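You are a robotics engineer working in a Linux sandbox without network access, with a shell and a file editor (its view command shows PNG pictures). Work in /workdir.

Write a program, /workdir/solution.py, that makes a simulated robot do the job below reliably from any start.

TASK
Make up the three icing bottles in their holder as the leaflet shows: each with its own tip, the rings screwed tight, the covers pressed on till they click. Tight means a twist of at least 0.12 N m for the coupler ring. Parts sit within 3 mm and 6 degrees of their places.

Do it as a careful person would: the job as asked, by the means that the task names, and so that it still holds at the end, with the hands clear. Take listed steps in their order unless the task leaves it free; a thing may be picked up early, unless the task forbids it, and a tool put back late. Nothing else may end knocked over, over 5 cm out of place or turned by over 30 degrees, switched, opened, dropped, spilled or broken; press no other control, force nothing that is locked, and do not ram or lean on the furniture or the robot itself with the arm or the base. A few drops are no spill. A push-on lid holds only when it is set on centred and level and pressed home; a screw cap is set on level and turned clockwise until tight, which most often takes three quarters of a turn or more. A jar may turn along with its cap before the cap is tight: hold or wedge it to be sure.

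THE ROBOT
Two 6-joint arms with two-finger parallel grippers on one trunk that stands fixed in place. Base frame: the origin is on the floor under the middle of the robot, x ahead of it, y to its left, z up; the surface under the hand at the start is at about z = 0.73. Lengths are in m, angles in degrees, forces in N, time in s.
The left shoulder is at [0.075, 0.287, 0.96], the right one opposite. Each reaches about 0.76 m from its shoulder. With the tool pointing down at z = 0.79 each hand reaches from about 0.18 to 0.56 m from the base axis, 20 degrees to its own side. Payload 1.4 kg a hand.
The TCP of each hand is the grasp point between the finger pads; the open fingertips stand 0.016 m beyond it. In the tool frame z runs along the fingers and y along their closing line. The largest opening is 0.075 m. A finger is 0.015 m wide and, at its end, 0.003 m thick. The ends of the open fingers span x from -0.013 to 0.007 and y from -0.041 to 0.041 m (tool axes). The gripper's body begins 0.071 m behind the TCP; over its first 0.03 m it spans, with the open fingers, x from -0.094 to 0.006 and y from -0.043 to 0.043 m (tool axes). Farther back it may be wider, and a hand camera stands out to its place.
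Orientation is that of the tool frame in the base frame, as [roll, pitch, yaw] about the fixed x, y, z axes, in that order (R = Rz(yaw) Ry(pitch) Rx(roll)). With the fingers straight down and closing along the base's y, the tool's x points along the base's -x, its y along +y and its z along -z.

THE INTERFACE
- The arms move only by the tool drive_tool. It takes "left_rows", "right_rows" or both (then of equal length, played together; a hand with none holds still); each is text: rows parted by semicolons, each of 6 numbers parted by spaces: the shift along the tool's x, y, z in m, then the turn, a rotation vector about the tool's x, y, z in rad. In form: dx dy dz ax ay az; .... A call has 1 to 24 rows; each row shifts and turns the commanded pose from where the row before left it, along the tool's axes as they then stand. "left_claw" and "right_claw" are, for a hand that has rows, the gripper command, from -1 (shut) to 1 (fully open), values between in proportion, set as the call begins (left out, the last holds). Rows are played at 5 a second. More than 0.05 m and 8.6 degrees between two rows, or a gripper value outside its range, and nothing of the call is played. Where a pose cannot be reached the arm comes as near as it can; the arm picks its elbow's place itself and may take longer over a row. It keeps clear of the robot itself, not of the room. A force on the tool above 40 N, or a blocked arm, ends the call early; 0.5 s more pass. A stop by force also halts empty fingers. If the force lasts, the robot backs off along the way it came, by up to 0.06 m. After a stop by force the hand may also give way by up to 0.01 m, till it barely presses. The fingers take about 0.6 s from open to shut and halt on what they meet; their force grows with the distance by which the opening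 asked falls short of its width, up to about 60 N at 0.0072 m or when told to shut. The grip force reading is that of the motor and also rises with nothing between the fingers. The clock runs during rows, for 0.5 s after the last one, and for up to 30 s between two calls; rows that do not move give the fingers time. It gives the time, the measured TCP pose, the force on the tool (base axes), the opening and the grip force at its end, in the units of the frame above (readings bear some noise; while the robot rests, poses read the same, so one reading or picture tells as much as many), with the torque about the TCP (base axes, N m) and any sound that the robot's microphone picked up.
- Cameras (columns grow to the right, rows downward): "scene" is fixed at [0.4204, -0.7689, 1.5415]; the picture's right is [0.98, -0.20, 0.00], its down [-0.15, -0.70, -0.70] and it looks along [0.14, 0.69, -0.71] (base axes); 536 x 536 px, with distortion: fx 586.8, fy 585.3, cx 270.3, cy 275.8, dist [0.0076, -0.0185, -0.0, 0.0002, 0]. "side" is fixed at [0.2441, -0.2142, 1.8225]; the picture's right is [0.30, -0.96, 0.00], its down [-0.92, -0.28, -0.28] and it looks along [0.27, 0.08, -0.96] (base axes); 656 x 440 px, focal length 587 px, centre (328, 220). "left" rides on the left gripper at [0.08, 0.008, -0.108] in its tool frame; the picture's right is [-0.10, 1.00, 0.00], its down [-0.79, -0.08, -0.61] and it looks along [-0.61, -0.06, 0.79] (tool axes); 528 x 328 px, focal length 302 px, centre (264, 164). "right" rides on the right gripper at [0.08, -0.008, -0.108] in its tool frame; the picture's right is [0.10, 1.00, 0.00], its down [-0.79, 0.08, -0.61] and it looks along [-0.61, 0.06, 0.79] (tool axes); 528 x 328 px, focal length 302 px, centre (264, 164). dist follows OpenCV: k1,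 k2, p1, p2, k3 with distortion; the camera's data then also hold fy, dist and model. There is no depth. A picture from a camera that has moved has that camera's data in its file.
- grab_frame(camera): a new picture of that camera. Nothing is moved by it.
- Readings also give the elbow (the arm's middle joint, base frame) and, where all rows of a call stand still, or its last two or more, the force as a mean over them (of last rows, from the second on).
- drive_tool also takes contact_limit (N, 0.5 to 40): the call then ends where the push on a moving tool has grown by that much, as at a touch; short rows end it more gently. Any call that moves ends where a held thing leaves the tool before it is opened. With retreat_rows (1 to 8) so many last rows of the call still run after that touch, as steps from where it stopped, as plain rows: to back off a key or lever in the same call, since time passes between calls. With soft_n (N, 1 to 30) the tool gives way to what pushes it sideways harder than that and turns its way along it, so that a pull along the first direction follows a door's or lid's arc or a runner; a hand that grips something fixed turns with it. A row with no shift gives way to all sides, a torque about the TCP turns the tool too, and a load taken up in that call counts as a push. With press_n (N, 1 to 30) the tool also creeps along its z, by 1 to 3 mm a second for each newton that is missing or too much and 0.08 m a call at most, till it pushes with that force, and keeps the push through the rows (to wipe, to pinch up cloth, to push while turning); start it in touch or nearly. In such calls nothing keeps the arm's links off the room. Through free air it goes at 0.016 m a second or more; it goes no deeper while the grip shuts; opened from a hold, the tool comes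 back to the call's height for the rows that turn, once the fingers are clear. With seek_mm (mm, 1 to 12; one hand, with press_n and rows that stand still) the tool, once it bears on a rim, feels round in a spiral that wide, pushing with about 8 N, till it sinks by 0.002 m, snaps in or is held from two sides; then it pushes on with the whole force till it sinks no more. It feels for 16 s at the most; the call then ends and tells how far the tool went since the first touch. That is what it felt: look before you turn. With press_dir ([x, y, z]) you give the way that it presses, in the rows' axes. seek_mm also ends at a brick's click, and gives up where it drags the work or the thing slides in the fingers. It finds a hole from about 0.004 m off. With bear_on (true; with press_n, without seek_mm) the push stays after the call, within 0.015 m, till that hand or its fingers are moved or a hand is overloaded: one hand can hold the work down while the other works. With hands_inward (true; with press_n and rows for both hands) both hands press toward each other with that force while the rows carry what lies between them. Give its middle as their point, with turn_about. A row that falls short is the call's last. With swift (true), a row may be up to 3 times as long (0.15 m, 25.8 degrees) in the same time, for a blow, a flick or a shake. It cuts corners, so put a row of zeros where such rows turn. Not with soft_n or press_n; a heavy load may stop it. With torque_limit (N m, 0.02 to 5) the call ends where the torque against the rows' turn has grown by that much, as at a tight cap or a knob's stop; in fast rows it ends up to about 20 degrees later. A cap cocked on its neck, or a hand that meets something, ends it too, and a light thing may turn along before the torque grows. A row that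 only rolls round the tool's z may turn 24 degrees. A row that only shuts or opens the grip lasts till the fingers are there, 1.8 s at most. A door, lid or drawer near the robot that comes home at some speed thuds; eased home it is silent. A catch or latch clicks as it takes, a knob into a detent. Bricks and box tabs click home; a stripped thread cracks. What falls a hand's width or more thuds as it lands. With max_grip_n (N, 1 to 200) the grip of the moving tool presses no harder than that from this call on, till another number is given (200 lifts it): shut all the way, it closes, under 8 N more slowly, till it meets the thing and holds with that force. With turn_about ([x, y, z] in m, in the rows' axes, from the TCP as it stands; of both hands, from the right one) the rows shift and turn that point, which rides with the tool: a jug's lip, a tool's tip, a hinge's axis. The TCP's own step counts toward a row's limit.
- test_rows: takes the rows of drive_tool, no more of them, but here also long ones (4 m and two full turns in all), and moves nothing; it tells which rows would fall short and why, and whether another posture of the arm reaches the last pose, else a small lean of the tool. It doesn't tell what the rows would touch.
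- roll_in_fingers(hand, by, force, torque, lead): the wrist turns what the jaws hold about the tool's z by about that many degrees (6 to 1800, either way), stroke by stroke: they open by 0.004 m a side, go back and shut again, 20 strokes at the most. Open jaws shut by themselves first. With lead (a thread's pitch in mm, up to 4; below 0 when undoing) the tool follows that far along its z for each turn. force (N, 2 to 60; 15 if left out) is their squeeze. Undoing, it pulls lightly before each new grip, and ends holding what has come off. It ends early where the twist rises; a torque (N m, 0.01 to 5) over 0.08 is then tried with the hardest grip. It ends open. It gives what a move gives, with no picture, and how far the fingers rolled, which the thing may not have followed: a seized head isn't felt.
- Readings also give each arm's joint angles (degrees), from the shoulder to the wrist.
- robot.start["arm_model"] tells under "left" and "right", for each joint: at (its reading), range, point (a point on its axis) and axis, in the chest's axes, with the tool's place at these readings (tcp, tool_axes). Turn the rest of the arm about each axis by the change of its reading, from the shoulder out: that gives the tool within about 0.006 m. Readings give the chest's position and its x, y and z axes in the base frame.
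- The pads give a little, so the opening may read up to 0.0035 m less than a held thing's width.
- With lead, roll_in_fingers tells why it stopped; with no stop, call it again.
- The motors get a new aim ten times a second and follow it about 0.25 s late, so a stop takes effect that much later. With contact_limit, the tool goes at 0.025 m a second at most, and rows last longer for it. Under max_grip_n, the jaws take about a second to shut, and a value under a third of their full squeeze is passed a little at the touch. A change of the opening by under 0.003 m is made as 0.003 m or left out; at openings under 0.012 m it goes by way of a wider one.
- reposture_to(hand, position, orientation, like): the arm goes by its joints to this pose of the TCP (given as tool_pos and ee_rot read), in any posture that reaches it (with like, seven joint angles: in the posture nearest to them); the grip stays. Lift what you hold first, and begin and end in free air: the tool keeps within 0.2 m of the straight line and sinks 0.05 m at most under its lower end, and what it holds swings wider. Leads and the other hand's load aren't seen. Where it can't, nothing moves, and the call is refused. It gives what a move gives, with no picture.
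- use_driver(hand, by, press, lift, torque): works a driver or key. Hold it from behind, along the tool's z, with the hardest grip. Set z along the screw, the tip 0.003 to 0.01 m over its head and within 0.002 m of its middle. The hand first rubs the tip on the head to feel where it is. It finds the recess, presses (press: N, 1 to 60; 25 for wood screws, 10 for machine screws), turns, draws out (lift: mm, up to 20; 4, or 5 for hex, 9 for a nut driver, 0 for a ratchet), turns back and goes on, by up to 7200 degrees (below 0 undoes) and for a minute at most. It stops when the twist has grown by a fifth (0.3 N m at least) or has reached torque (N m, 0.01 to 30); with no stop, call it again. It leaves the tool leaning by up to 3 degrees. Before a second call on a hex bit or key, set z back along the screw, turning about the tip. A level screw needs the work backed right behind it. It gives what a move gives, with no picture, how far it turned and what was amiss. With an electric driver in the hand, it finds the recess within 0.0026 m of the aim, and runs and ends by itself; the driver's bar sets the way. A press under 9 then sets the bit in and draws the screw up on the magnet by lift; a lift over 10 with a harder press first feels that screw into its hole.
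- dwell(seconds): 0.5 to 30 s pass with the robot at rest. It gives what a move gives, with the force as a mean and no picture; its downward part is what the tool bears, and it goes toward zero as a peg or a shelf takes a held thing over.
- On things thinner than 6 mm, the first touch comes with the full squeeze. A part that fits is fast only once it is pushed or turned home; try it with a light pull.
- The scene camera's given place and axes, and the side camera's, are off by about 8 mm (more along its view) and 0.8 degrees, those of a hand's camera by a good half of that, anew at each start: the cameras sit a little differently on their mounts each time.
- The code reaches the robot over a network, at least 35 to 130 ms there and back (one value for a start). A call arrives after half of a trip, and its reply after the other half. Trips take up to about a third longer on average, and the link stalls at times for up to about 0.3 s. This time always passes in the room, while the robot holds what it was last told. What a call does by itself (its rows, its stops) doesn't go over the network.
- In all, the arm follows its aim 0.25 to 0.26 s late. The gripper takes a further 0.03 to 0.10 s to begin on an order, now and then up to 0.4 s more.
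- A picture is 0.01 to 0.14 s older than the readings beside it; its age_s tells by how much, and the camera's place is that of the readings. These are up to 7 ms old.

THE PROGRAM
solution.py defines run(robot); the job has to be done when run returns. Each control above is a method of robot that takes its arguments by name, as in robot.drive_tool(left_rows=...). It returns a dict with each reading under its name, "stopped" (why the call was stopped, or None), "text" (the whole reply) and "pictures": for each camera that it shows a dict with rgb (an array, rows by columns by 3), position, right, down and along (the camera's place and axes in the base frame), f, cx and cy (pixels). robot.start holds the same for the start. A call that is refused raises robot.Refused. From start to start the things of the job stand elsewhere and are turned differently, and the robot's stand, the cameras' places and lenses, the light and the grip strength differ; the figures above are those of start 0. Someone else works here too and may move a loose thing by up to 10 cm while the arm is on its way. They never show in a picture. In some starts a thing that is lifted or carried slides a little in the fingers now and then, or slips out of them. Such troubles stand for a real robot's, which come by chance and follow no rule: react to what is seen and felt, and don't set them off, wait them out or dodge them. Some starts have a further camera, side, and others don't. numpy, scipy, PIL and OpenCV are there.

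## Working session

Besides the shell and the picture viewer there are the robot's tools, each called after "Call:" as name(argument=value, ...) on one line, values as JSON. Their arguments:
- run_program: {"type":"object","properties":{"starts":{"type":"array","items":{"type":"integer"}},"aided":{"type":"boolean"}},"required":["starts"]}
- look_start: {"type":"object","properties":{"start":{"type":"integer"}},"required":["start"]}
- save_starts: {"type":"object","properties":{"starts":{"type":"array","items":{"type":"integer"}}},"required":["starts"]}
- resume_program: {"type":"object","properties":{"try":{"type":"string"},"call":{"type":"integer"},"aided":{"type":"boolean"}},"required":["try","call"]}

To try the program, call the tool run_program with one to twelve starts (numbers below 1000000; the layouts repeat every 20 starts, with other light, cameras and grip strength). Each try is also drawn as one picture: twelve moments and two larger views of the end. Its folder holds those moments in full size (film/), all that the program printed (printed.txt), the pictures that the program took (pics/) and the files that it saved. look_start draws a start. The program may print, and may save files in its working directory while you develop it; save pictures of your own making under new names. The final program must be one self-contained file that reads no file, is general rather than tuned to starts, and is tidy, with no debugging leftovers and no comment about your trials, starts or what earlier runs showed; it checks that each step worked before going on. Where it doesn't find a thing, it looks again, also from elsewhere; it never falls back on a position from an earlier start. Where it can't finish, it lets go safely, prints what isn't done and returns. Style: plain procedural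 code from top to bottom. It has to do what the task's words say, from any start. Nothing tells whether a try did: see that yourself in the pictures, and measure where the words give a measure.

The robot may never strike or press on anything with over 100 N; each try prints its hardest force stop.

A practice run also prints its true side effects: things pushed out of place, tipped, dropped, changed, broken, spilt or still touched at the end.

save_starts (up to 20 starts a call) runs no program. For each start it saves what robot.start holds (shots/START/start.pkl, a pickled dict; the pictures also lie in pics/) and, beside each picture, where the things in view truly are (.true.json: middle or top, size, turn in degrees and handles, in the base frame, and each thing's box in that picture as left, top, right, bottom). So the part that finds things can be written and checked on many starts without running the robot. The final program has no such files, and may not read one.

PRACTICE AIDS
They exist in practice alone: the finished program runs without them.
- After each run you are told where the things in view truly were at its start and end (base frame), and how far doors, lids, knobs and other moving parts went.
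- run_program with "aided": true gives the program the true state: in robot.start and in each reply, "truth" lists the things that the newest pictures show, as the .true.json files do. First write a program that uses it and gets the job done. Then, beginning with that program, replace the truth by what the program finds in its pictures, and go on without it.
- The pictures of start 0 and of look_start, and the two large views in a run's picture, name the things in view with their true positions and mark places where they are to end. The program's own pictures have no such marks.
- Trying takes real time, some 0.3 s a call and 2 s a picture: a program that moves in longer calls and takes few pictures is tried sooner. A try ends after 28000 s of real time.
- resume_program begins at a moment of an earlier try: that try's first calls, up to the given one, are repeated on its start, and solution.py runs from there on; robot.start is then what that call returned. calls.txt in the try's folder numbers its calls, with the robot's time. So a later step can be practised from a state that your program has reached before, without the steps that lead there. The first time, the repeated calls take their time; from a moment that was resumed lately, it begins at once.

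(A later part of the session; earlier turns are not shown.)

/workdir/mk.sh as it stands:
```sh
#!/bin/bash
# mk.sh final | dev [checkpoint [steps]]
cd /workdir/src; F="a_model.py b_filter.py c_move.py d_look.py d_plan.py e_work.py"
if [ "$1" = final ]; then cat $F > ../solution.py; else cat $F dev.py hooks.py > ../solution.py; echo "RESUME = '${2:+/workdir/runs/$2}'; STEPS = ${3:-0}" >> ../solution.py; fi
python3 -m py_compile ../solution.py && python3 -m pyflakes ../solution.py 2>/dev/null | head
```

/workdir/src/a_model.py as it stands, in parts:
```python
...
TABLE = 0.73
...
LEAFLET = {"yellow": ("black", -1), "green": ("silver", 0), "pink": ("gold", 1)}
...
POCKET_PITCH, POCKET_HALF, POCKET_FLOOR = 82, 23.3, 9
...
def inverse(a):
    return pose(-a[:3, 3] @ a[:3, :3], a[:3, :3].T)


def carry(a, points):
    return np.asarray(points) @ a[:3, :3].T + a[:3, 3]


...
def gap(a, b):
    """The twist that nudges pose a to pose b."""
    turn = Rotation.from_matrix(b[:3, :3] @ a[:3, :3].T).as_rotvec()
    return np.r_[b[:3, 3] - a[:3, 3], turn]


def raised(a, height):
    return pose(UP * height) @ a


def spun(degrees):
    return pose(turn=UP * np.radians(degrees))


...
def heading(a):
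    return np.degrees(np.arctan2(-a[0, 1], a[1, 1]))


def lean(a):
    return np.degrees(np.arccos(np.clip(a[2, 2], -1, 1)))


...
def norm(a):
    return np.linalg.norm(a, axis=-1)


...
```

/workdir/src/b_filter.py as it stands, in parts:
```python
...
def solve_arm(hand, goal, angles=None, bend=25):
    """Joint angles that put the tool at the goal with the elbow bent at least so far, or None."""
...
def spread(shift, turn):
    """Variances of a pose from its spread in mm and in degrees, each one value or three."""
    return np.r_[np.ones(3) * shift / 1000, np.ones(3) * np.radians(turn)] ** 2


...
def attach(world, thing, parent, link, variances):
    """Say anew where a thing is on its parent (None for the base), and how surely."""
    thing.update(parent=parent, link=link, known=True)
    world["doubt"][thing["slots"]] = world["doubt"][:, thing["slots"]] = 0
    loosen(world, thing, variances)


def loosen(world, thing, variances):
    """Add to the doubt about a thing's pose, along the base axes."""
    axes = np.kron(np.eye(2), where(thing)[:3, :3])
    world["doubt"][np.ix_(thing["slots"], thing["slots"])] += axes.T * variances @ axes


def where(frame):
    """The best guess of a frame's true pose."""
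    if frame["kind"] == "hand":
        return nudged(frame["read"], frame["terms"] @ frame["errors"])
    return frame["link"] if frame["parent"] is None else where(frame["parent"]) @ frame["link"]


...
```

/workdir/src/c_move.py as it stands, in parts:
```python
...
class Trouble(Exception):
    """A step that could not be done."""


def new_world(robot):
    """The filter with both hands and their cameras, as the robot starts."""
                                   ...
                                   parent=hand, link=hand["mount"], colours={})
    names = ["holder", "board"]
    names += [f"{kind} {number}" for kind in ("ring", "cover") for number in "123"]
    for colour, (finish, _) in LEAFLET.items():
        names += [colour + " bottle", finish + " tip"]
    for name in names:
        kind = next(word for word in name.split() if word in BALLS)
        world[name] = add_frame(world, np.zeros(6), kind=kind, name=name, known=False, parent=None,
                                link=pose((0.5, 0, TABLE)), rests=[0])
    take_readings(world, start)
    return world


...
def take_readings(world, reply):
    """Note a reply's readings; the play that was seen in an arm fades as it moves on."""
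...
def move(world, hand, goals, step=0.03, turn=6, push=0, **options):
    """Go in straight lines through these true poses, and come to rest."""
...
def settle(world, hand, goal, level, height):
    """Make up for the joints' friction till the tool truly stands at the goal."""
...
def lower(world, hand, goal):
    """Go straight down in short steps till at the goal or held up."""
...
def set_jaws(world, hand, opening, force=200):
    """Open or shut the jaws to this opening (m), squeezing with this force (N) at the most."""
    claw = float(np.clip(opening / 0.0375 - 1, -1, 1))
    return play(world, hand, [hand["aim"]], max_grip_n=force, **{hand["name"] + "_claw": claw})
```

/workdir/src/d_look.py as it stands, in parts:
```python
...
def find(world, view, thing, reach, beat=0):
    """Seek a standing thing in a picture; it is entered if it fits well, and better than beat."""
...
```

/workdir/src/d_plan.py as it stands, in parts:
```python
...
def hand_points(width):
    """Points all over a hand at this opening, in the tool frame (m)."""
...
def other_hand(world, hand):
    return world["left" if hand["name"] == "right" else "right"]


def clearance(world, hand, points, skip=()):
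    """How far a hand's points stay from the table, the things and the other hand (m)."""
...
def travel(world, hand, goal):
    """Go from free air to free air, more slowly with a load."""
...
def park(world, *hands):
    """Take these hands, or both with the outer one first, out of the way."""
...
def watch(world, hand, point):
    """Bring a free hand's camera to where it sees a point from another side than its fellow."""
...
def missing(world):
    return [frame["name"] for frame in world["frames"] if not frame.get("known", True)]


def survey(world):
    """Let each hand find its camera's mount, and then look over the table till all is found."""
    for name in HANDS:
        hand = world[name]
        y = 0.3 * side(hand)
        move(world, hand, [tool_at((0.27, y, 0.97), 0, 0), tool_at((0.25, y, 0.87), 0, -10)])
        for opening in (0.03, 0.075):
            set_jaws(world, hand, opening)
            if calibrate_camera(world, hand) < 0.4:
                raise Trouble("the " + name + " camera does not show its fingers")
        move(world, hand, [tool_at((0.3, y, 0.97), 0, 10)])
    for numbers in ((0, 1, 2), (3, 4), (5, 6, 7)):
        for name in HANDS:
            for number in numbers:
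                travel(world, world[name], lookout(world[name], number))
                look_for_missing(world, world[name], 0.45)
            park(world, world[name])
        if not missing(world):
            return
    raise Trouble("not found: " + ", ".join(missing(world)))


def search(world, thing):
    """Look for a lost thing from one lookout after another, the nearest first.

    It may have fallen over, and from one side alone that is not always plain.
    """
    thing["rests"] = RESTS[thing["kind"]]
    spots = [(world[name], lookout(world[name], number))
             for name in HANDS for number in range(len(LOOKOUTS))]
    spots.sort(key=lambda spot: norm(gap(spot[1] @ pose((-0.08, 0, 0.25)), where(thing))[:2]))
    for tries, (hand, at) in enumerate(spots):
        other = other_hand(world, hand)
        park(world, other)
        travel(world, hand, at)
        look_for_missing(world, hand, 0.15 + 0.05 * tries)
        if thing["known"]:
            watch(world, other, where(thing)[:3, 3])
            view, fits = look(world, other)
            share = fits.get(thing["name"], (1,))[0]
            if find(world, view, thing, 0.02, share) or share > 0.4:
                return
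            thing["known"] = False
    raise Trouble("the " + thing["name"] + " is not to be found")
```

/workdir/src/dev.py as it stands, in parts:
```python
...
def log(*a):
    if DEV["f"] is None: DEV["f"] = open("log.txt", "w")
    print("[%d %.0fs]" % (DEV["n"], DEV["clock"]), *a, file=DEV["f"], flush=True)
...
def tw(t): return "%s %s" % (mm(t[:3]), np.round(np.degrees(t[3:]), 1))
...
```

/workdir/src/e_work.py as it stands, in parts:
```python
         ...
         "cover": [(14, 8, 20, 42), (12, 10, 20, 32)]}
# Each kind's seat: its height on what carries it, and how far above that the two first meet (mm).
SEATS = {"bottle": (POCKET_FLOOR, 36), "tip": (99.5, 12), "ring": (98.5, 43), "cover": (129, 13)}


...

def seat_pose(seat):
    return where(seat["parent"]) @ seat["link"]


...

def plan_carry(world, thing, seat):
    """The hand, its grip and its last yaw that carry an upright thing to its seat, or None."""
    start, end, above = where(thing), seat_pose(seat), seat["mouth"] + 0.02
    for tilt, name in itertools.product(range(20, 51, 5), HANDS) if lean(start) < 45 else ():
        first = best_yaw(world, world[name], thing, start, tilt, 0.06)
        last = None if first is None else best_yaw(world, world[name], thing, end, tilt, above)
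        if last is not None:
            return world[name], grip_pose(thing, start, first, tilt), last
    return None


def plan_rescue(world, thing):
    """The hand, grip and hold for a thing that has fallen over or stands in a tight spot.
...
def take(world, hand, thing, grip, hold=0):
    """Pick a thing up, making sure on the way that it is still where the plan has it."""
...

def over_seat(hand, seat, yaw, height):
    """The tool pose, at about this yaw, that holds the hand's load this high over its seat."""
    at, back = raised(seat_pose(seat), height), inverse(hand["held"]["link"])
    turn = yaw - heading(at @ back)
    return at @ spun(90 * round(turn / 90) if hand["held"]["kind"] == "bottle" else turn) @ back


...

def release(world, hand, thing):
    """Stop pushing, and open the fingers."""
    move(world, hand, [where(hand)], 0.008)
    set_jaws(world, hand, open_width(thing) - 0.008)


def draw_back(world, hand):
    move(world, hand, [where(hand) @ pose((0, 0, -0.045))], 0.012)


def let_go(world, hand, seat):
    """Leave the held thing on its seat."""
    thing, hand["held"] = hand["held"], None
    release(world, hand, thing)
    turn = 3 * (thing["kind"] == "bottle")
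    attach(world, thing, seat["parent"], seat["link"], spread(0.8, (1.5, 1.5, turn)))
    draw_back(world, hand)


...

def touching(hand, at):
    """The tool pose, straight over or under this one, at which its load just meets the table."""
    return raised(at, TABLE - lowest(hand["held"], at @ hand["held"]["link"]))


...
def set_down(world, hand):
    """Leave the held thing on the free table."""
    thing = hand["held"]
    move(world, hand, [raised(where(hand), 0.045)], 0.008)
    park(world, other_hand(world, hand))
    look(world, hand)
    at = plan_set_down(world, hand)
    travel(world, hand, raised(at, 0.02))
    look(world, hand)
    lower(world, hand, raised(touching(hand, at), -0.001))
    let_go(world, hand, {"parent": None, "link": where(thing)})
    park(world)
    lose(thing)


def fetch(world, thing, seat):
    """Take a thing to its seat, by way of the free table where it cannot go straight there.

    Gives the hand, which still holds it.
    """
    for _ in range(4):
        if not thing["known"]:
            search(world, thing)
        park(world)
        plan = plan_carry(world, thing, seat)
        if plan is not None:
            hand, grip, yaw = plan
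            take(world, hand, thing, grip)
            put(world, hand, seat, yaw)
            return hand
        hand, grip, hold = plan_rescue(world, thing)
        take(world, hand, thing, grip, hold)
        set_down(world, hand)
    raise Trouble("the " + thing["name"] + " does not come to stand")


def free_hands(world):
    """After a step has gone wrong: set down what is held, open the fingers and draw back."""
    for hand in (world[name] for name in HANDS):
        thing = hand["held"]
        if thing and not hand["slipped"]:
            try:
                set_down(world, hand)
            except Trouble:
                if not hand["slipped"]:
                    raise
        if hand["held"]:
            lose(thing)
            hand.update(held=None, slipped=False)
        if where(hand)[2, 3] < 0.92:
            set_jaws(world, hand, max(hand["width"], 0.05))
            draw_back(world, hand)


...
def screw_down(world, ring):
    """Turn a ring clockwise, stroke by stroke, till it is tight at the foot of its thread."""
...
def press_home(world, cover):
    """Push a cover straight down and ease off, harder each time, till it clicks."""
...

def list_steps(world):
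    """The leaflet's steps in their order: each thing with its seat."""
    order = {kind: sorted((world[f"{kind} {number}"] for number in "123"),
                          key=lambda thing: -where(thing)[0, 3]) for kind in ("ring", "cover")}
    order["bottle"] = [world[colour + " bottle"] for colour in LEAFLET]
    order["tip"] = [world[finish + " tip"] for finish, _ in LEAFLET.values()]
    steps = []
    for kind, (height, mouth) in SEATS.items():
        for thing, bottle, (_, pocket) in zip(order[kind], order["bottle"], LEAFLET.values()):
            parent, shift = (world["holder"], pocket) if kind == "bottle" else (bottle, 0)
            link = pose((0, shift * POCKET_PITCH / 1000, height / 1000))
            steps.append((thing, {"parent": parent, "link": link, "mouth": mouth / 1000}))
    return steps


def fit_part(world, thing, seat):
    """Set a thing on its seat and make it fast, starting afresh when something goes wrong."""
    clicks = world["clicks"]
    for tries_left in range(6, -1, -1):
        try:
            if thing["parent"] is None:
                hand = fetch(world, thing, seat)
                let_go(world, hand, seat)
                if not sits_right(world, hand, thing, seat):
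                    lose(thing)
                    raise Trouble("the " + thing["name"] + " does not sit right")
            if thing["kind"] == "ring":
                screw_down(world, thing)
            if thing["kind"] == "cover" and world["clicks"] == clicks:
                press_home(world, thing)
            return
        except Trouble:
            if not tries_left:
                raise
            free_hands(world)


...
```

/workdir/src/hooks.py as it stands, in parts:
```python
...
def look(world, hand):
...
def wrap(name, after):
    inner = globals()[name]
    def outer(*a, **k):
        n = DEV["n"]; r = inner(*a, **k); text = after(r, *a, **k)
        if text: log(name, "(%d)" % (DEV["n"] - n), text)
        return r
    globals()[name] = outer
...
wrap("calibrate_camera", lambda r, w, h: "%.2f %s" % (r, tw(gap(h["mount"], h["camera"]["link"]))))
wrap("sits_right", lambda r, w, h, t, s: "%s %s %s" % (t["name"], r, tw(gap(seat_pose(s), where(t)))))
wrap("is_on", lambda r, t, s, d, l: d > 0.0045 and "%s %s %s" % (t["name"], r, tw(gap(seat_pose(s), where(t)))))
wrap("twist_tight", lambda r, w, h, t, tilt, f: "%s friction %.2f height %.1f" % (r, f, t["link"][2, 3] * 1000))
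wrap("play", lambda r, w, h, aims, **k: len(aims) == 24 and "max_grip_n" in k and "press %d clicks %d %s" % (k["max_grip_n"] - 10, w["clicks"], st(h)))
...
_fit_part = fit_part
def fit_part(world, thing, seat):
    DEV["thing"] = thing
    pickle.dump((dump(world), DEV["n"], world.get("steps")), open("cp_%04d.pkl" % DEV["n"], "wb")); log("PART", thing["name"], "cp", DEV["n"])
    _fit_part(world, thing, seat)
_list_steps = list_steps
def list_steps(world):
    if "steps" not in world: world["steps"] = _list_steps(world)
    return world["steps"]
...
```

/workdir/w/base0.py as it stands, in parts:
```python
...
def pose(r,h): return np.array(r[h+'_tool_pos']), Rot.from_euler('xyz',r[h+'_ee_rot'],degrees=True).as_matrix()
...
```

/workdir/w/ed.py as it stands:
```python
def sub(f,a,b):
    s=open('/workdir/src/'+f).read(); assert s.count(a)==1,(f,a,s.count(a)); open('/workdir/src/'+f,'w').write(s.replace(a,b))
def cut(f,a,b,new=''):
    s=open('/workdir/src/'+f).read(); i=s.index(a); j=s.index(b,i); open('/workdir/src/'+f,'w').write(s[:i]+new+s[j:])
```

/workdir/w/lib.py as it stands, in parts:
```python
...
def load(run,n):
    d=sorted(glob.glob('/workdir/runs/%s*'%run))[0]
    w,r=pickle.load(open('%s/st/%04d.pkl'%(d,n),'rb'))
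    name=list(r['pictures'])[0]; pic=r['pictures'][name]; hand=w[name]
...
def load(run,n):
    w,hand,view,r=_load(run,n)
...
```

```bash
cd /workdir; sleep 45; cat w/o1.txt; grep -h "look sits_right\|look put" runs/039_start411/log.txt | grep "st:" | sed -e 's/\[[-0-9. ]*\] \[[-0-9. ]*\]//' | cut -c1-150 | head -70
```

```text
('black tip', 'absent') [16, 16]
('black tip', 'there') [20, 56, 58, 61, 61, 62, 63, 64, 65, 66, 67, 70, 76, 76, 77, 77, 77, 78, 79, 80, 81, 81, 82, 84, 90, 90, 91]
('gold tip', 'absent') [9, 9, 11, 20, 20, 21, 21, 23, 24, 24, 26, 31]
('gold tip', 'there') [54, 55, 56, 56, 57, 57, 57, 59, 59, 60, 61, 61, 61, 62, 63, 63, 64, 65, 65, 66, 69, 69, 69, 70, 71, 71, 72, 72, 73, 73, 73, 76, 77, 81]
('silver tip', 'absent') [28, 30, 30, 32, 33, 34, 34, 37, 38, 46, 60]
('silver tip', 'there') [44, 51, 66, 67, 67, 67, 68, 69, 69, 70, 71, 71, 71, 71, 72, 74, 75, 75, 75, 76, 76, 77, 78, 79, 80, 80, 80, 81, 81, 81, 82, 82, 82, 83, 83, 84, 86, 87]
[183 304s] look put left  ho:51 bo:79 r2:70 r3:64 c1:92 c2:91 yb:67 bt:82 gb:65 st:74 gt:39 2.3s
[200 319s] look put left  ho:50 bo:79 r2:73 r3:61 c1:92 c2:87 yb:70 bt:92 gb:72 st:76 gt:47 3.1s
[205 325s] look sits_right left  ho:51 bo:79 r2:71 r3:66 c1:92 c2:87 yb:67 bt:81 gb:69 st:75 gt:41 2.0s
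[317 715s] look put left  ho:69 bo:78 r1:76 r3:71 c1:89 c3:88 yb:70 bt:81 gb:70 st:84 pb:75 1.0s
[320 722s] look put left  ho:70 bo:77 r1:78 r3:73 c1:89 c3:90 yb:69 bt:80 gb:67 st:83 pb:72 1.2s
[321 722s] look put right  ho:61 bo:77 yb:82 bt:77 gb:73 st:73 pb:74 1.5s
[346 744s] look put left  ho:69 bo:81 r1:83 r3:71 c1:90 c3:90 yb:68 bt:78 gb:67 st:86 pb:66 1.4s
[347 744s] look put right  ho:62 bo:76 bt:76 gb:74 st:74 pb:77 2.0s
[351 750s] look sits_right left  ho:72 bo:77 r1:73 r2:32 r3:71 c1:90 c3:90 yb:70 bt:76 gb:72 st:80 pb:74 0.9s
[352 750s] look sits_right right  ho:62 bo:77 bt:76 gb:74 st:77 pb:72 1.2s
[367 788s] look put right  bo:77 st:68 pb:65 gt:67 1.2s
[370 795s] look put right  bo:79 gb:28 st:75 pb:65 gt:66 1.2s
[371 795s] look put left  ho:55 bo:79 r2:70 r3:71 c1:82 c2:85 yb:65 bt:94 gb:77 st:71 pb:71 gt:74 1.8s
[403 824s] look put right  ho:72 bo:80 gb:35 st:83 pb:68 gt:68 1.3s
[408 830s] look sits_right right  ho:72 bo:80 gb:46 st:76 pb:68 gt:72 1.4s
[409 830s] look sits_right left  ho:54 bo:79 r2:67 r3:71 c1:80 c2:83 yb:65 gb:77 st:76 pb:70 gt:73 1.6s
[426 867s] look put right  ho:69 bo:80 r1:69 yb:74 bt:90 gb:78 st:79 pb:75 gt:71 1.2s
[429 874s] look put right  ho:69 bo:78 r1:68 yb:77 bt:90 gb:78 st:78 pb:76 gt:71 1.0s
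[430 874s] look put left  bo:81 r1:71 r2:68 r3:65 c1:79 c2:78 yb:54 bt:91 st:81 1.8s
[454 898s] look put right  ho:71 bo:81 r1:83 yb:59 bt:58 gb:71 st:72 pb:72 gt:72 1.5s
[455 898s] look put left  bo:80 r1:62 r2:67 r3:63 c1:79 c2:74 yb:32 st:81 3.4s
[459 904s] look sits_right right  ho:69 bo:79 r1:81 yb:80 bt:66 gb:75 st:76 pb:74 gt:73 0.8s
[460 904s] look sits_right left  bo:80 r1:68 r2:66 r3:65 c1:79 c2:76 yb:60 bt:64 st:80 1.1s
[503 1006s] look put right  ho:85 bo:77 r1:77 r3:72 bt:61 gb:71 st:82 pb:74 gt:70 1.5s
[506 1013s] look put right  ho:84 bo:79 r1:79 r3:74 bt:65 gb:69 st:84 pb:73 gt:69 1.2s
[507 1013s] look put left  ho:50 bo:79 r1:62 r2:68 r3:74 c1:91 c2:91 yb:73 bt:88 gb:62 st:67 gt:56 2.9s
[528 1035s] look put right  ho:66 bo:80 r1:77 r3:73 yb:51 bt:67 gb:68 st:86 pb:71 gt:77 1.1s
[533 1041s] look sits_right right  ho:68 bo:78 r1:78 r3:44 yb:56 bt:61 gb:77 st:67 pb:73 gt:76 1.2s
[534 1041s] look sits_right left  ho:52 bo:78 r1:49 r2:68 r3:66 c1:91 c2:91 yb:76 gb:52 st:75 gt:56 1.4s
[555 1085s] look put left  bo:75 r1:68 r2:78 r3:63 yb:72 bt:62 gb:56 st:69 pb:68 gt:55 1.4s
[558 1092s] look put left  ho:76 bo:78 r1:67 r2:78 r3:66 yb:70 bt:56 gb:71 st:67 pb:53 gt:63 0.9s
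[559 1092s] look put right  bo:79 r2:60 st:69 pb:73 gt:69 1.7s
[578 1111s] look put left  ho:73 bo:75 r1:65 r2:78 r3:71 yb:63 bt:70 gb:73 st:66 pb:65 gt:73 1.4s
[579 1111s] look put right  bo:78 r2:66 st:83 pb:65 gt:72 2.3s
[583 1116s] look sits_right left  ho:72 bo:81 r1:73 r2:69 r3:75 c3:94 yb:69 bt:63 gb:72 st:80 pb:66 gt:57 1.1s
[584 1116s] look sits_right right  bo:78 r2:79 st:87 pb:71 gt:66 1.2s
[606 1157s] look put right  ho:71 bo:78 r1:78 r2:81 r3:77 c3:94 yb:80 bt:82 gb:76 st:71 pb:66 gt:64 1.3s
[609 1163s] look put right  ho:70 bo:79 r1:78 r2:80 r3:78 c3:95 yb:79 bt:77 gb:79 st:70 pb:68 gt:61 1.0s
[610 1163s] look put left  bo:79 r1:68 c1:90 c2:91 c3:96 yb:51 bt:80 st:82 1.4s
[623 1175s] look put right  ho:70 bo:79 r1:78 r2:80 r3:79 c3:96 yb:78 bt:27 gb:78 st:71 pb:71 gt:61 1.2s
[624 1175s] look put left  bo:80 r1:67 c1:91 c2:91 c3:93 yb:58 bt:80 st:82 2.6s
[628 1180s] look sits_right right  ho:67 bo:80 r1:78 r2:78 r3:80 c3:94 yb:81 bt:50 gb:79 st:71 pb:74 gt:59 0.8s
[629 1180s] look sits_right left  bo:79 r1:67 c1:91 c2:90 c3:93 yb:58 bt:82 st:81 1.1s
[645 1219s] look put right  ho:73 bo:79 r1:70 r2:83 r3:76 c1:96 c3:91 gb:69 st:71 pb:74 gt:61 2.1s
[648 1226s] look put right  ho:70 bo:79 r1:60 r2:82 r3:75 c1:95 c3:92 gb:70 st:74 pb:73 gt:60 0.8s
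[649 1226s] look put left  ho:52 bo:80 r1:69 r3:73 c1:96 c2:92 c3:88 yb:74 bt:84 gb:52 st:75 gt:54 1.7s
[666 1242s] look put right  ho:64 bo:82 r1:71 r2:75 r3:77 c1:94 c3:90 bt:20 gb:74 st:54 pb:71 gt:65 1.2s
[667 1242s] look put left  ho:53 bo:80 r1:64 r3:72 c1:92 c2:91 yb:69 gb:61 st:61 gt:57 2.2s
[671 1247s] look sits_right right  ho:70 bo:81 r1:73 r2:77 r3:77 c1:93 c3:92 bt:25 gb:71 st:59 pb:72 gt:63 0.8s
[672 1247s] look sits_right left  ho:52 bo:79 r1:65 r3:72 c1:92 c2:91 c3:83 yb:71 bt:78 gb:58 st:68 gt:57 1.2s
[719 1351s] look put left  ho:60 bo:79 r1:74 r2:69 r3:70 c1:89 c2:90 c3:91 yb:74 bt:89 gb:78 st:72 pb:60 gt:69 1.5s
[730 1361s] look put right  bo:80 r2:76 r3:78 c1:90 c2:96 st:44 pb:59 gt:81 1.3s
[731 1361s] look put left  ho:59 bo:79 r1:74 r2:71 r3:69 c1:91 c2:94 yb:72 bt:93 gb:77 st:71 pb:63 gt:54 2.7s
[735 1367s] look sits_right right  bo:81 r2:76 r3:79 c1:92 c2:91 st:51 pb:61 gt:79 0.8s
[736 1367s] look sits_right left  ho:59 bo:79 r1:75 r2:71 r3:70 c2:90 yb:72 gb:77 st:78 pb:70 gt:67 1.3s
```

```bash
cd /workdir; cat > /tmp/e.py <<'EOF'
exec(open('/workdir/w/ed.py').read())
f='/workdir/src/e_work.py'
s=open(f).read()
def rep(a,b,n=1):
    global s
    assert s.count(a)==n,(a,s.count(a))
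    s=s.replace(a,b)
rep('''# Each kind's seat: its height on what carries it, and how far above that the two first meet (mm).
SEATS = {"bottle": (POCKET_FLOOR, 36), "tip": (99.5, 12), "ring": (98.5, 43), "cover": (129, 13)}
''','''# Each kind's seat: its height on what carries it, how far above that the two first meet, and how
# far above it the thing may be let go (mm). A ring that stays higher rests on the tip's flange.
SEATS = {"bottle": (POCKET_FLOOR, 36, 4), "tip": (99.5, 12, 4), "ring": (98.5, 43, 1.5),
         "cover": (129, 13, 4)}
''')
rep('''def plan_carry(world, thing, seat):
    """The hand, its grip and its last yaw that carry an upright thing to its seat, or None."""
    start, end, above = where(thing), seat_pose(seat), seat["mouth"] + 0.02
''','''def plan_carry(world, thing):
    """The hand, its grip and its last yaw that carry an upright thing to its seat, or None."""
    start, end, above = where(thing), seat_pose(thing), thing["seat"]["mouth"] + 0.02
''')
rep('''def seat_pose(seat):
    return where(seat["parent"]) @ seat["link"]
''','''def seat_pose(thing):
    return where(thing["seat"]["parent"]) @ thing["seat"]["link"]
''')
a=s.index('def over_seat('); b=s.index('def release(')
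s=s[:a]+'''def over_seat(hand, yaw, height):
    """The tool pose, at about this yaw, that holds the hand's load this high over its seat."""
    at, back = raised(seat_pose(hand["held"]), height), inverse(hand["held"]["link"])
    turn = yaw - heading(at @ back)
    return at @ spun(90 * round(turn / 90) if hand["held"]["kind"] == "bottle" else turn) @ back


def look_with_both(world, hand, thing):
    """Let both cameras look; gives the better share of a thing's outline that they find."""
    return max(look(world, looker)[1].get(thing["name"], (0,))[0]
               for looker in (hand, other_hand(world, hand)))


def is_on(thing, distance, slant, height):
    """Whether a thing is within a distance (m), a slant (degrees) and a height (m) of its seat."""
    local = inverse(seat_pose(thing)) @ where(thing)
    return norm(local[:3, 3]) < distance and lean(local) < slant and local[2, 3] < height


def lose(thing):
    thing.update(link=where(thing), parent=None, known=False, done=False)


def check_seated(world, hand, thing):
    """Make sure that the pictures show a thing on its seat; a bottle may have shifted under it."""
    for _ in range(3):
        if thing["parent"]["kind"] == "bottle":
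            loosen(world, thing["parent"], spread((0.8, 0.8, 0), (0.3, 0.3, 2)))
        if look_with_both(world, hand, thing) > 0.45 and is_on(thing, 0.004, 6, 0.004):
            return
        loosen(world, thing, spread(1.5, 2))
    lose(thing)
    raise Trouble("the " + thing["name"] + " does not sit right")


def put(world, hand, yaw):
    """Lower the held thing onto its seat, without pressing it, while the other hand watches."""
    thing = hand["held"]
    seat, mouth = thing["seat"], thing["seat"]["mouth"]
    for _ in range(2):
        travel(world, hand, over_seat(hand, yaw, mouth + 0.014))
        look(world, hand)
        if norm(gap(where(hand), over_seat(hand, yaw, mouth + 0.014))[:2]) < 0.015:
            break
    watch(world, other_hand(world, hand), raised(seat_pose(thing), mouth)[:3, 3])
    if thing["kind"] == "ring":
        check_seated(world, hand, seat["tip"])
    for ahead in (0, 0, -0.002, 0.002):  # the hand's own camera tells this direction worst
        move(world, hand, [over_seat(hand, yaw, mouth + 0.008)], 0.005)
        if look_with_both(world, hand, thing) < 0.35:
            raise Trouble("the " + thing["name"] + " is not seen in the fingers")
        shift = pose(carry(spun(yaw), (ahead, 0, 0)))
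        settle(world, hand, shift @ over_seat(hand, yaw, mouth + 0.004), 0.0007, 0.0025)
        lower(world, hand, shift @ over_seat(hand, yaw, 0))
        look_with_both(world, hand, thing)
        if is_on(thing, 0.005, 8, seat["slack"]):
            return
    raise Trouble("the " + thing["name"] + " does not go onto its seat")


'''+s[b:]
a=s.index('def let_go('); b=s.index('def touching(')
s=s[:a]+'''def let_go(world, hand, parent, link):
    """Leave the held thing at this place on a parent (None for the base)."""
    thing, hand["held"] = hand["held"], None
    release(world, hand, thing)
    attach(world, thing, parent, link, spread(0.8, (1.5, 1.5, 3 * (thing["kind"] == "bottle"))))
    draw_back(world, hand)


'''+s[b:]
rep('let_go(world, hand, {"parent": None, "link": where(thing)})','let_go(world, hand, None, where(thing))')
a=s.index('def fetch('); b=s.index('def free_hands(')
s=s[:a]+'''def fetch(world, thing):
    """Set a thing on its seat, by way of the free table where it cannot go straight there."""
    for _ in range(4):
        if not thing["known"]:
            search(world, thing)
        park(world)
        plan = plan_carry(world, thing)
        if plan is not None:
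            hand, grip, yaw = plan
            take(world, hand, thing, grip)
            put(world, hand, yaw)
            let_go(world, hand, thing["seat"]["parent"], thing["seat"]["link"])
            check_seated(world, hand, thing)
            return
        hand, grip, hold = plan_rescue(world, thing)
        take(world, hand, thing, grip, hold)
        set_down(world, hand)
    raise Trouble("the " + thing["name"] + " does not come to stand")


'''+s[b:]
a=s.index('def list_steps(')
s=s[:a]+'''def list_parts(world):
    """Give each part its seat; gives the parts in the order of the leaflet's steps."""
    order = {kind: sorted((world[f"{kind} {number}"] for number in "123"),
                          key=lambda thing: -where(thing)[0, 3]) for kind in ("ring", "cover")}
    order["bottle"] = [world[colour + " bottle"] for colour in LEAFLET]
    order["tip"] = [world[finish + " tip"] for finish, _ in LEAFLET.values()]
    for kind, sizes in SEATS.items():
        height, mouth, slack = np.array(sizes) / 1000
        for thing, (colour, (finish, pocket)) in zip(order[kind], LEAFLET.items()):
            parent, shift = ("holder", pocket) if kind == "bottle" else (colour + " bottle", 0)
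            thing["seat"] = {"parent": world[parent], "tip": world[finish + " tip"],
                             "link": pose((0, shift * POCKET_PITCH / 1000, height)),
                             "mouth": mouth, "slack": slack}
    return [thing for kind in SEATS for thing in order[kind]]


def fit_part(world, thing):
    """Set a part on its seat, unless it is there already, and make it fast."""
    if thing["parent"] is None:
        thing["clicks"] = world["clicks"]
        fetch(world, thing)
    if thing["kind"] == "ring":
        screw_down(world, thing)
    if thing["kind"] == "cover" and world["clicks"] == thing["clicks"]:
        press_home(world, thing)
    thing["done"] = True


def fit_all(world, parts):
    """Fit the parts in their order; after a trouble, go on with the first that is not done."""
    for tries_left in range(12, -1, -1):
        try:
            for thing in parts:
                if not thing["done"]:
                    fit_part(world, thing)
            return
        except Trouble:
            if not tries_left:
                raise
            free_hands(world)


def run(robot):
    world = new_world(robot)
    parts = None
    try:
        survey(world)
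        parts = list_parts(world)
        fit_all(world, parts)
        park(world)
    except (Trouble, NotFound, robot.Refused) as trouble:
        print("Stopped:", trouble)
        left = [f"{thing['name']} onto the {thing['seat']['parent']['name']}"
                for thing in parts or () if not thing["done"]]
        print("Not done:", "the whole job" if parts is None else ", ".join(left) or "nothing")
        try:
            free_hands(world)
            park(world)
        except (Trouble, robot.Refused) as trouble:
            print("The hands are not clear:", trouble)
'''
open(f,'w').write(s)

f='/workdir/src/c_move.py'; s=open(f).read()
rep('''    """A step that could not be done."""
''','''    """A step that went wrong, and may be tried again."""


class NotFound(Exception):
    """A thing that no lookout shows."""
''')
rep('link=pose((0.5, 0, TABLE)), rests=[0])','link=pose((0.5, 0, TABLE)), rests=[0], done=False)')
open(f,'w').write(s)

f='/workdir/src/d_plan.py'; s=open(f).read()
rep('raise Trouble("not found: " + ", ".join(missing(world)))','raise NotFound("not found: " + ", ".join(missing(world)))')
rep('raise Trouble("the " + thing["name"] + " is not to be found")','raise NotFound("not found: " + thing["name"])')
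rep('''    for tries, (hand, at) in enumerate(spots):''','''    for tries, (hand, at) in enumerate(spots + spots[:8]):''')
rep('''"""Look for a lost thing from one lookout after another, the nearest first.
''','''"""Look for a lost thing from one lookout after another, the nearest first and ever wider.
''')
open(f,'w').write(s)

f='/workdir/src/hooks.py'; s=open(f).read()
rep('''wrap("sits_right", lambda r, w, h, t, s: "%s %s %s" % (t["name"], r, tw(gap(seat_pose(s), where(t)))))
wrap("is_on", lambda r, t, s, d, l: d > 0.0045 and "%s %s %s" % (t["name"], r, tw(gap(seat_pose(s), where(t)))))
''','''wrap("check_seated", lambda r, w, h, t: "%s %s" % (t["name"], tw(gap(seat_pose(t), where(t)))))
wrap("is_on", lambda r, t, d, l, h: d > 0.0045 and "%s %s %s" % (t["name"], r, tw(gap(seat_pose(t), where(t)))))
''')
rep('def fit_part(world, thing, seat):','def fit_part(world, thing):')
rep('_fit_part(world, thing, seat)','_fit_part(world, thing)')
rep('''_list_steps = list_steps
def list_steps(world):
    if "steps" not in world: world["steps"] = _list_steps(world)''','''_list_parts = list_parts
def list_parts(world):
    if "steps" not in world: world["steps"] = _list_parts(world)''')
open(f,'w').write(s)
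EOF
python3 /tmp/e.py; ./mk.sh final; awk 'length>100' solution.py; ./mk.sh dev; grep -n "seat" src/e_work.py | head -60
```

```text
11:# Each kind's seat: its height on what carries it, how far above that the two first meet, and how
26:def seat_pose(thing):
27:    return where(thing["seat"]["parent"]) @ thing["seat"]["link"]
55:    """The hand, its grip and its last yaw that carry an upright thing to its seat, or None."""
56:    start, end, above = where(thing), seat_pose(thing), thing["seat"]["mouth"] + 0.02
121:def over_seat(hand, yaw, height):
122:    """The tool pose, at about this yaw, that holds the hand's load this high over its seat."""
123:    at, back = raised(seat_pose(hand["held"]), height), inverse(hand["held"]["link"])
135:    """Whether a thing is within a distance (m), a slant (degrees) and a height (m) of its seat."""
136:    local = inverse(seat_pose(thing)) @ where(thing)
144:def check_seated(world, hand, thing):
145:    """Make sure that the pictures show a thing on its seat; a bottle may have shifted under it."""
157:    """Lower the held thing onto its seat, without pressing it, while the other hand watches."""
159:    seat, mouth = thing["seat"], thing["seat"]["mouth"]
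161:        travel(world, hand, over_seat(hand, yaw, mouth + 0.014))
163:        if norm(gap(where(hand), over_seat(hand, yaw, mouth + 0.014))[:2]) < 0.015:
165:    watch(world, other_hand(world, hand), raised(seat_pose(thing), mouth)[:3, 3])
167:        check_seated(world, hand, seat["tip"])
169:        move(world, hand, [over_seat(hand, yaw, mouth + 0.008)], 0.005)
173:        settle(world, hand, shift @ over_seat(hand, yaw, mouth + 0.004), 0.0007, 0.0025)
174:        lower(world, hand, shift @ over_seat(hand, yaw, 0))
176:        if is_on(thing, 0.005, 8, seat["slack"]):
178:    raise Trouble("the " + thing["name"] + " does not go onto its seat")
240:    """Set a thing on its seat, by way of the free table where it cannot go straight there."""
250:            let_go(world, hand, thing["seat"]["parent"], thing["seat"]["link"])
251:            check_seated(world, hand, thing)
290:    """The hand, least tilt and falling yaws of a long clockwise stroke around a seated thing."""
310:    """Bring the open fingers around a seated thing."""
321:    """Centre the open fingers on a seated thing, whose bottle has some play in its pocket."""
370:                raise Trouble("the " + ring["name"] + " jams above its seat")
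401:    """Give each part its seat; gives the parts in the order of the leaflet's steps."""
410:            thing["seat"] = {"parent": world[parent], "tip": world[finish + " tip"],
417:    """Set a part on its seat, unless it is there already, and make it fast."""
452:        left = [f"{thing['name']} onto the {thing['seat']['parent']['name']}"
```

Call:
save_starts(starts=[321])

```text
shots/321: start.pkl, pics/000_scene.true.json, pics/000_right.true.json, pics/000_left.true.json, pics/000_side.true.json
```

```bash
cd /workdir; python3 -c "
import pickle,json
print(pickle.load(open('shots/321/start.pkl','rb'))['pictures']['scene']['position'])
print(json.load(open('runs/040_start503/pics/000_scene.json'))['position'])"
```

```text
[ 0.2825 -0.6518  1.6172]
[0.4914, -0.8598, 1.4007]
```

```bash
cd /workdir; cat > src/inject.py <<'EOF'

# ---- fault injection (development only): parts are let fall, some of them aslant
FAULT = {"rng": None, "done": set(), "grips": {}, "puts": {}}
DROP_P = {"bottle": 0.25, "tip": 0.12, "ring": 0.4, "cover": 0.4}
PLAIN = (0.2825, 0.4914)
def mark(world): return abs(world["robot"].start["pictures"]["scene"]["position"][0])
def plain(world): return any(abs(mark(world) - x) < 1e-4 for x in PLAIN)
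def rng(world):
    if FAULT["rng"] is None: FAULT["rng"] = np.random.default_rng(int(mark(world) * 1e4))
    return FAULT["rng"]
def chance(world, key, p):
    if key in FAULT["done"] or RESUME or plain(world): return False
    FAULT["done"].add(key); hit = rng(world).random() < p
    if hit: log("FAULT", *key)
    return hit
_take = take
def take(world, hand, thing, grip, hold=0):
    _take(world, hand, thing, grip, hold)
    FAULT["grips"][thing["name"]] = hand, grip
    if chance(world, ("drop", thing["name"]), DROP_P[thing["kind"]]):
        goal = raised(where(hand), rng(world).uniform(0.02, 0.05))
        move(world, hand, [goal], 0.012)
        for _ in range(6):
            turn = pose(turn=np.r_[rng(world).uniform(-0.7, 0.7, 2), 0])
            points = carry(goal @ turn, hand_points(0.06))
            if clearance(world, hand, points) > 0.01 and solve_arm(hand, goal @ turn, bend=40) is not None:
                move(world, hand, [goal @ turn]); break
        hand["held"] = None
        set_jaws(world, hand, hand["width"] + 0.012)
        take_readings(world, world["robot"].dwell(seconds=1))
        move(world, hand, [raised(goal, 0.03)], 0.012)
        hand["held"] = thing
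        set_jaws(world, hand, 0, 10)
        log("FAULT not noticed")
_let_go = let_go
def let_go(world, hand, parent, link):
    FAULT["puts"][hand["held"]["name"]] = where(hand); _let_go(world, hand, parent, link)
_fp = fit_part
def fit_part(world, thing):
    if thing["kind"] == "ring" and chance(world, ("untip", thing["name"]), 0.1):
        tip = thing["seat"]["tip"]; park(world); hand, grip = FAULT["grips"][tip["name"]]
        _take(world, hand, tip, FAULT["puts"][tip["name"]])
        travel(world, hand, raised(grip, 0.02)); lower(world, hand, touching(hand, grip)); _let_go(world, hand, None, where(tip)); park(world)
        attach(world, tip, tip["seat"]["parent"], tip["seat"]["link"], spread(.5, 1))
    _fp(world, thing)
_sd, _ph = screw_down, press_home
def screw_down(world, ring):
    if plain(world): _sd(world, ring)
def press_home(world, cover):
    if plain(world): _ph(world, cover)
EOF
./mk.sh dev && cat src/inject.py >> solution.py && python3 -m pyflakes solution.py | grep -v "redefinition\|imported but" | head; rm -rf runs/039*/st runs/036*/st
```

```text
python3.13: No module named pyflakes
```

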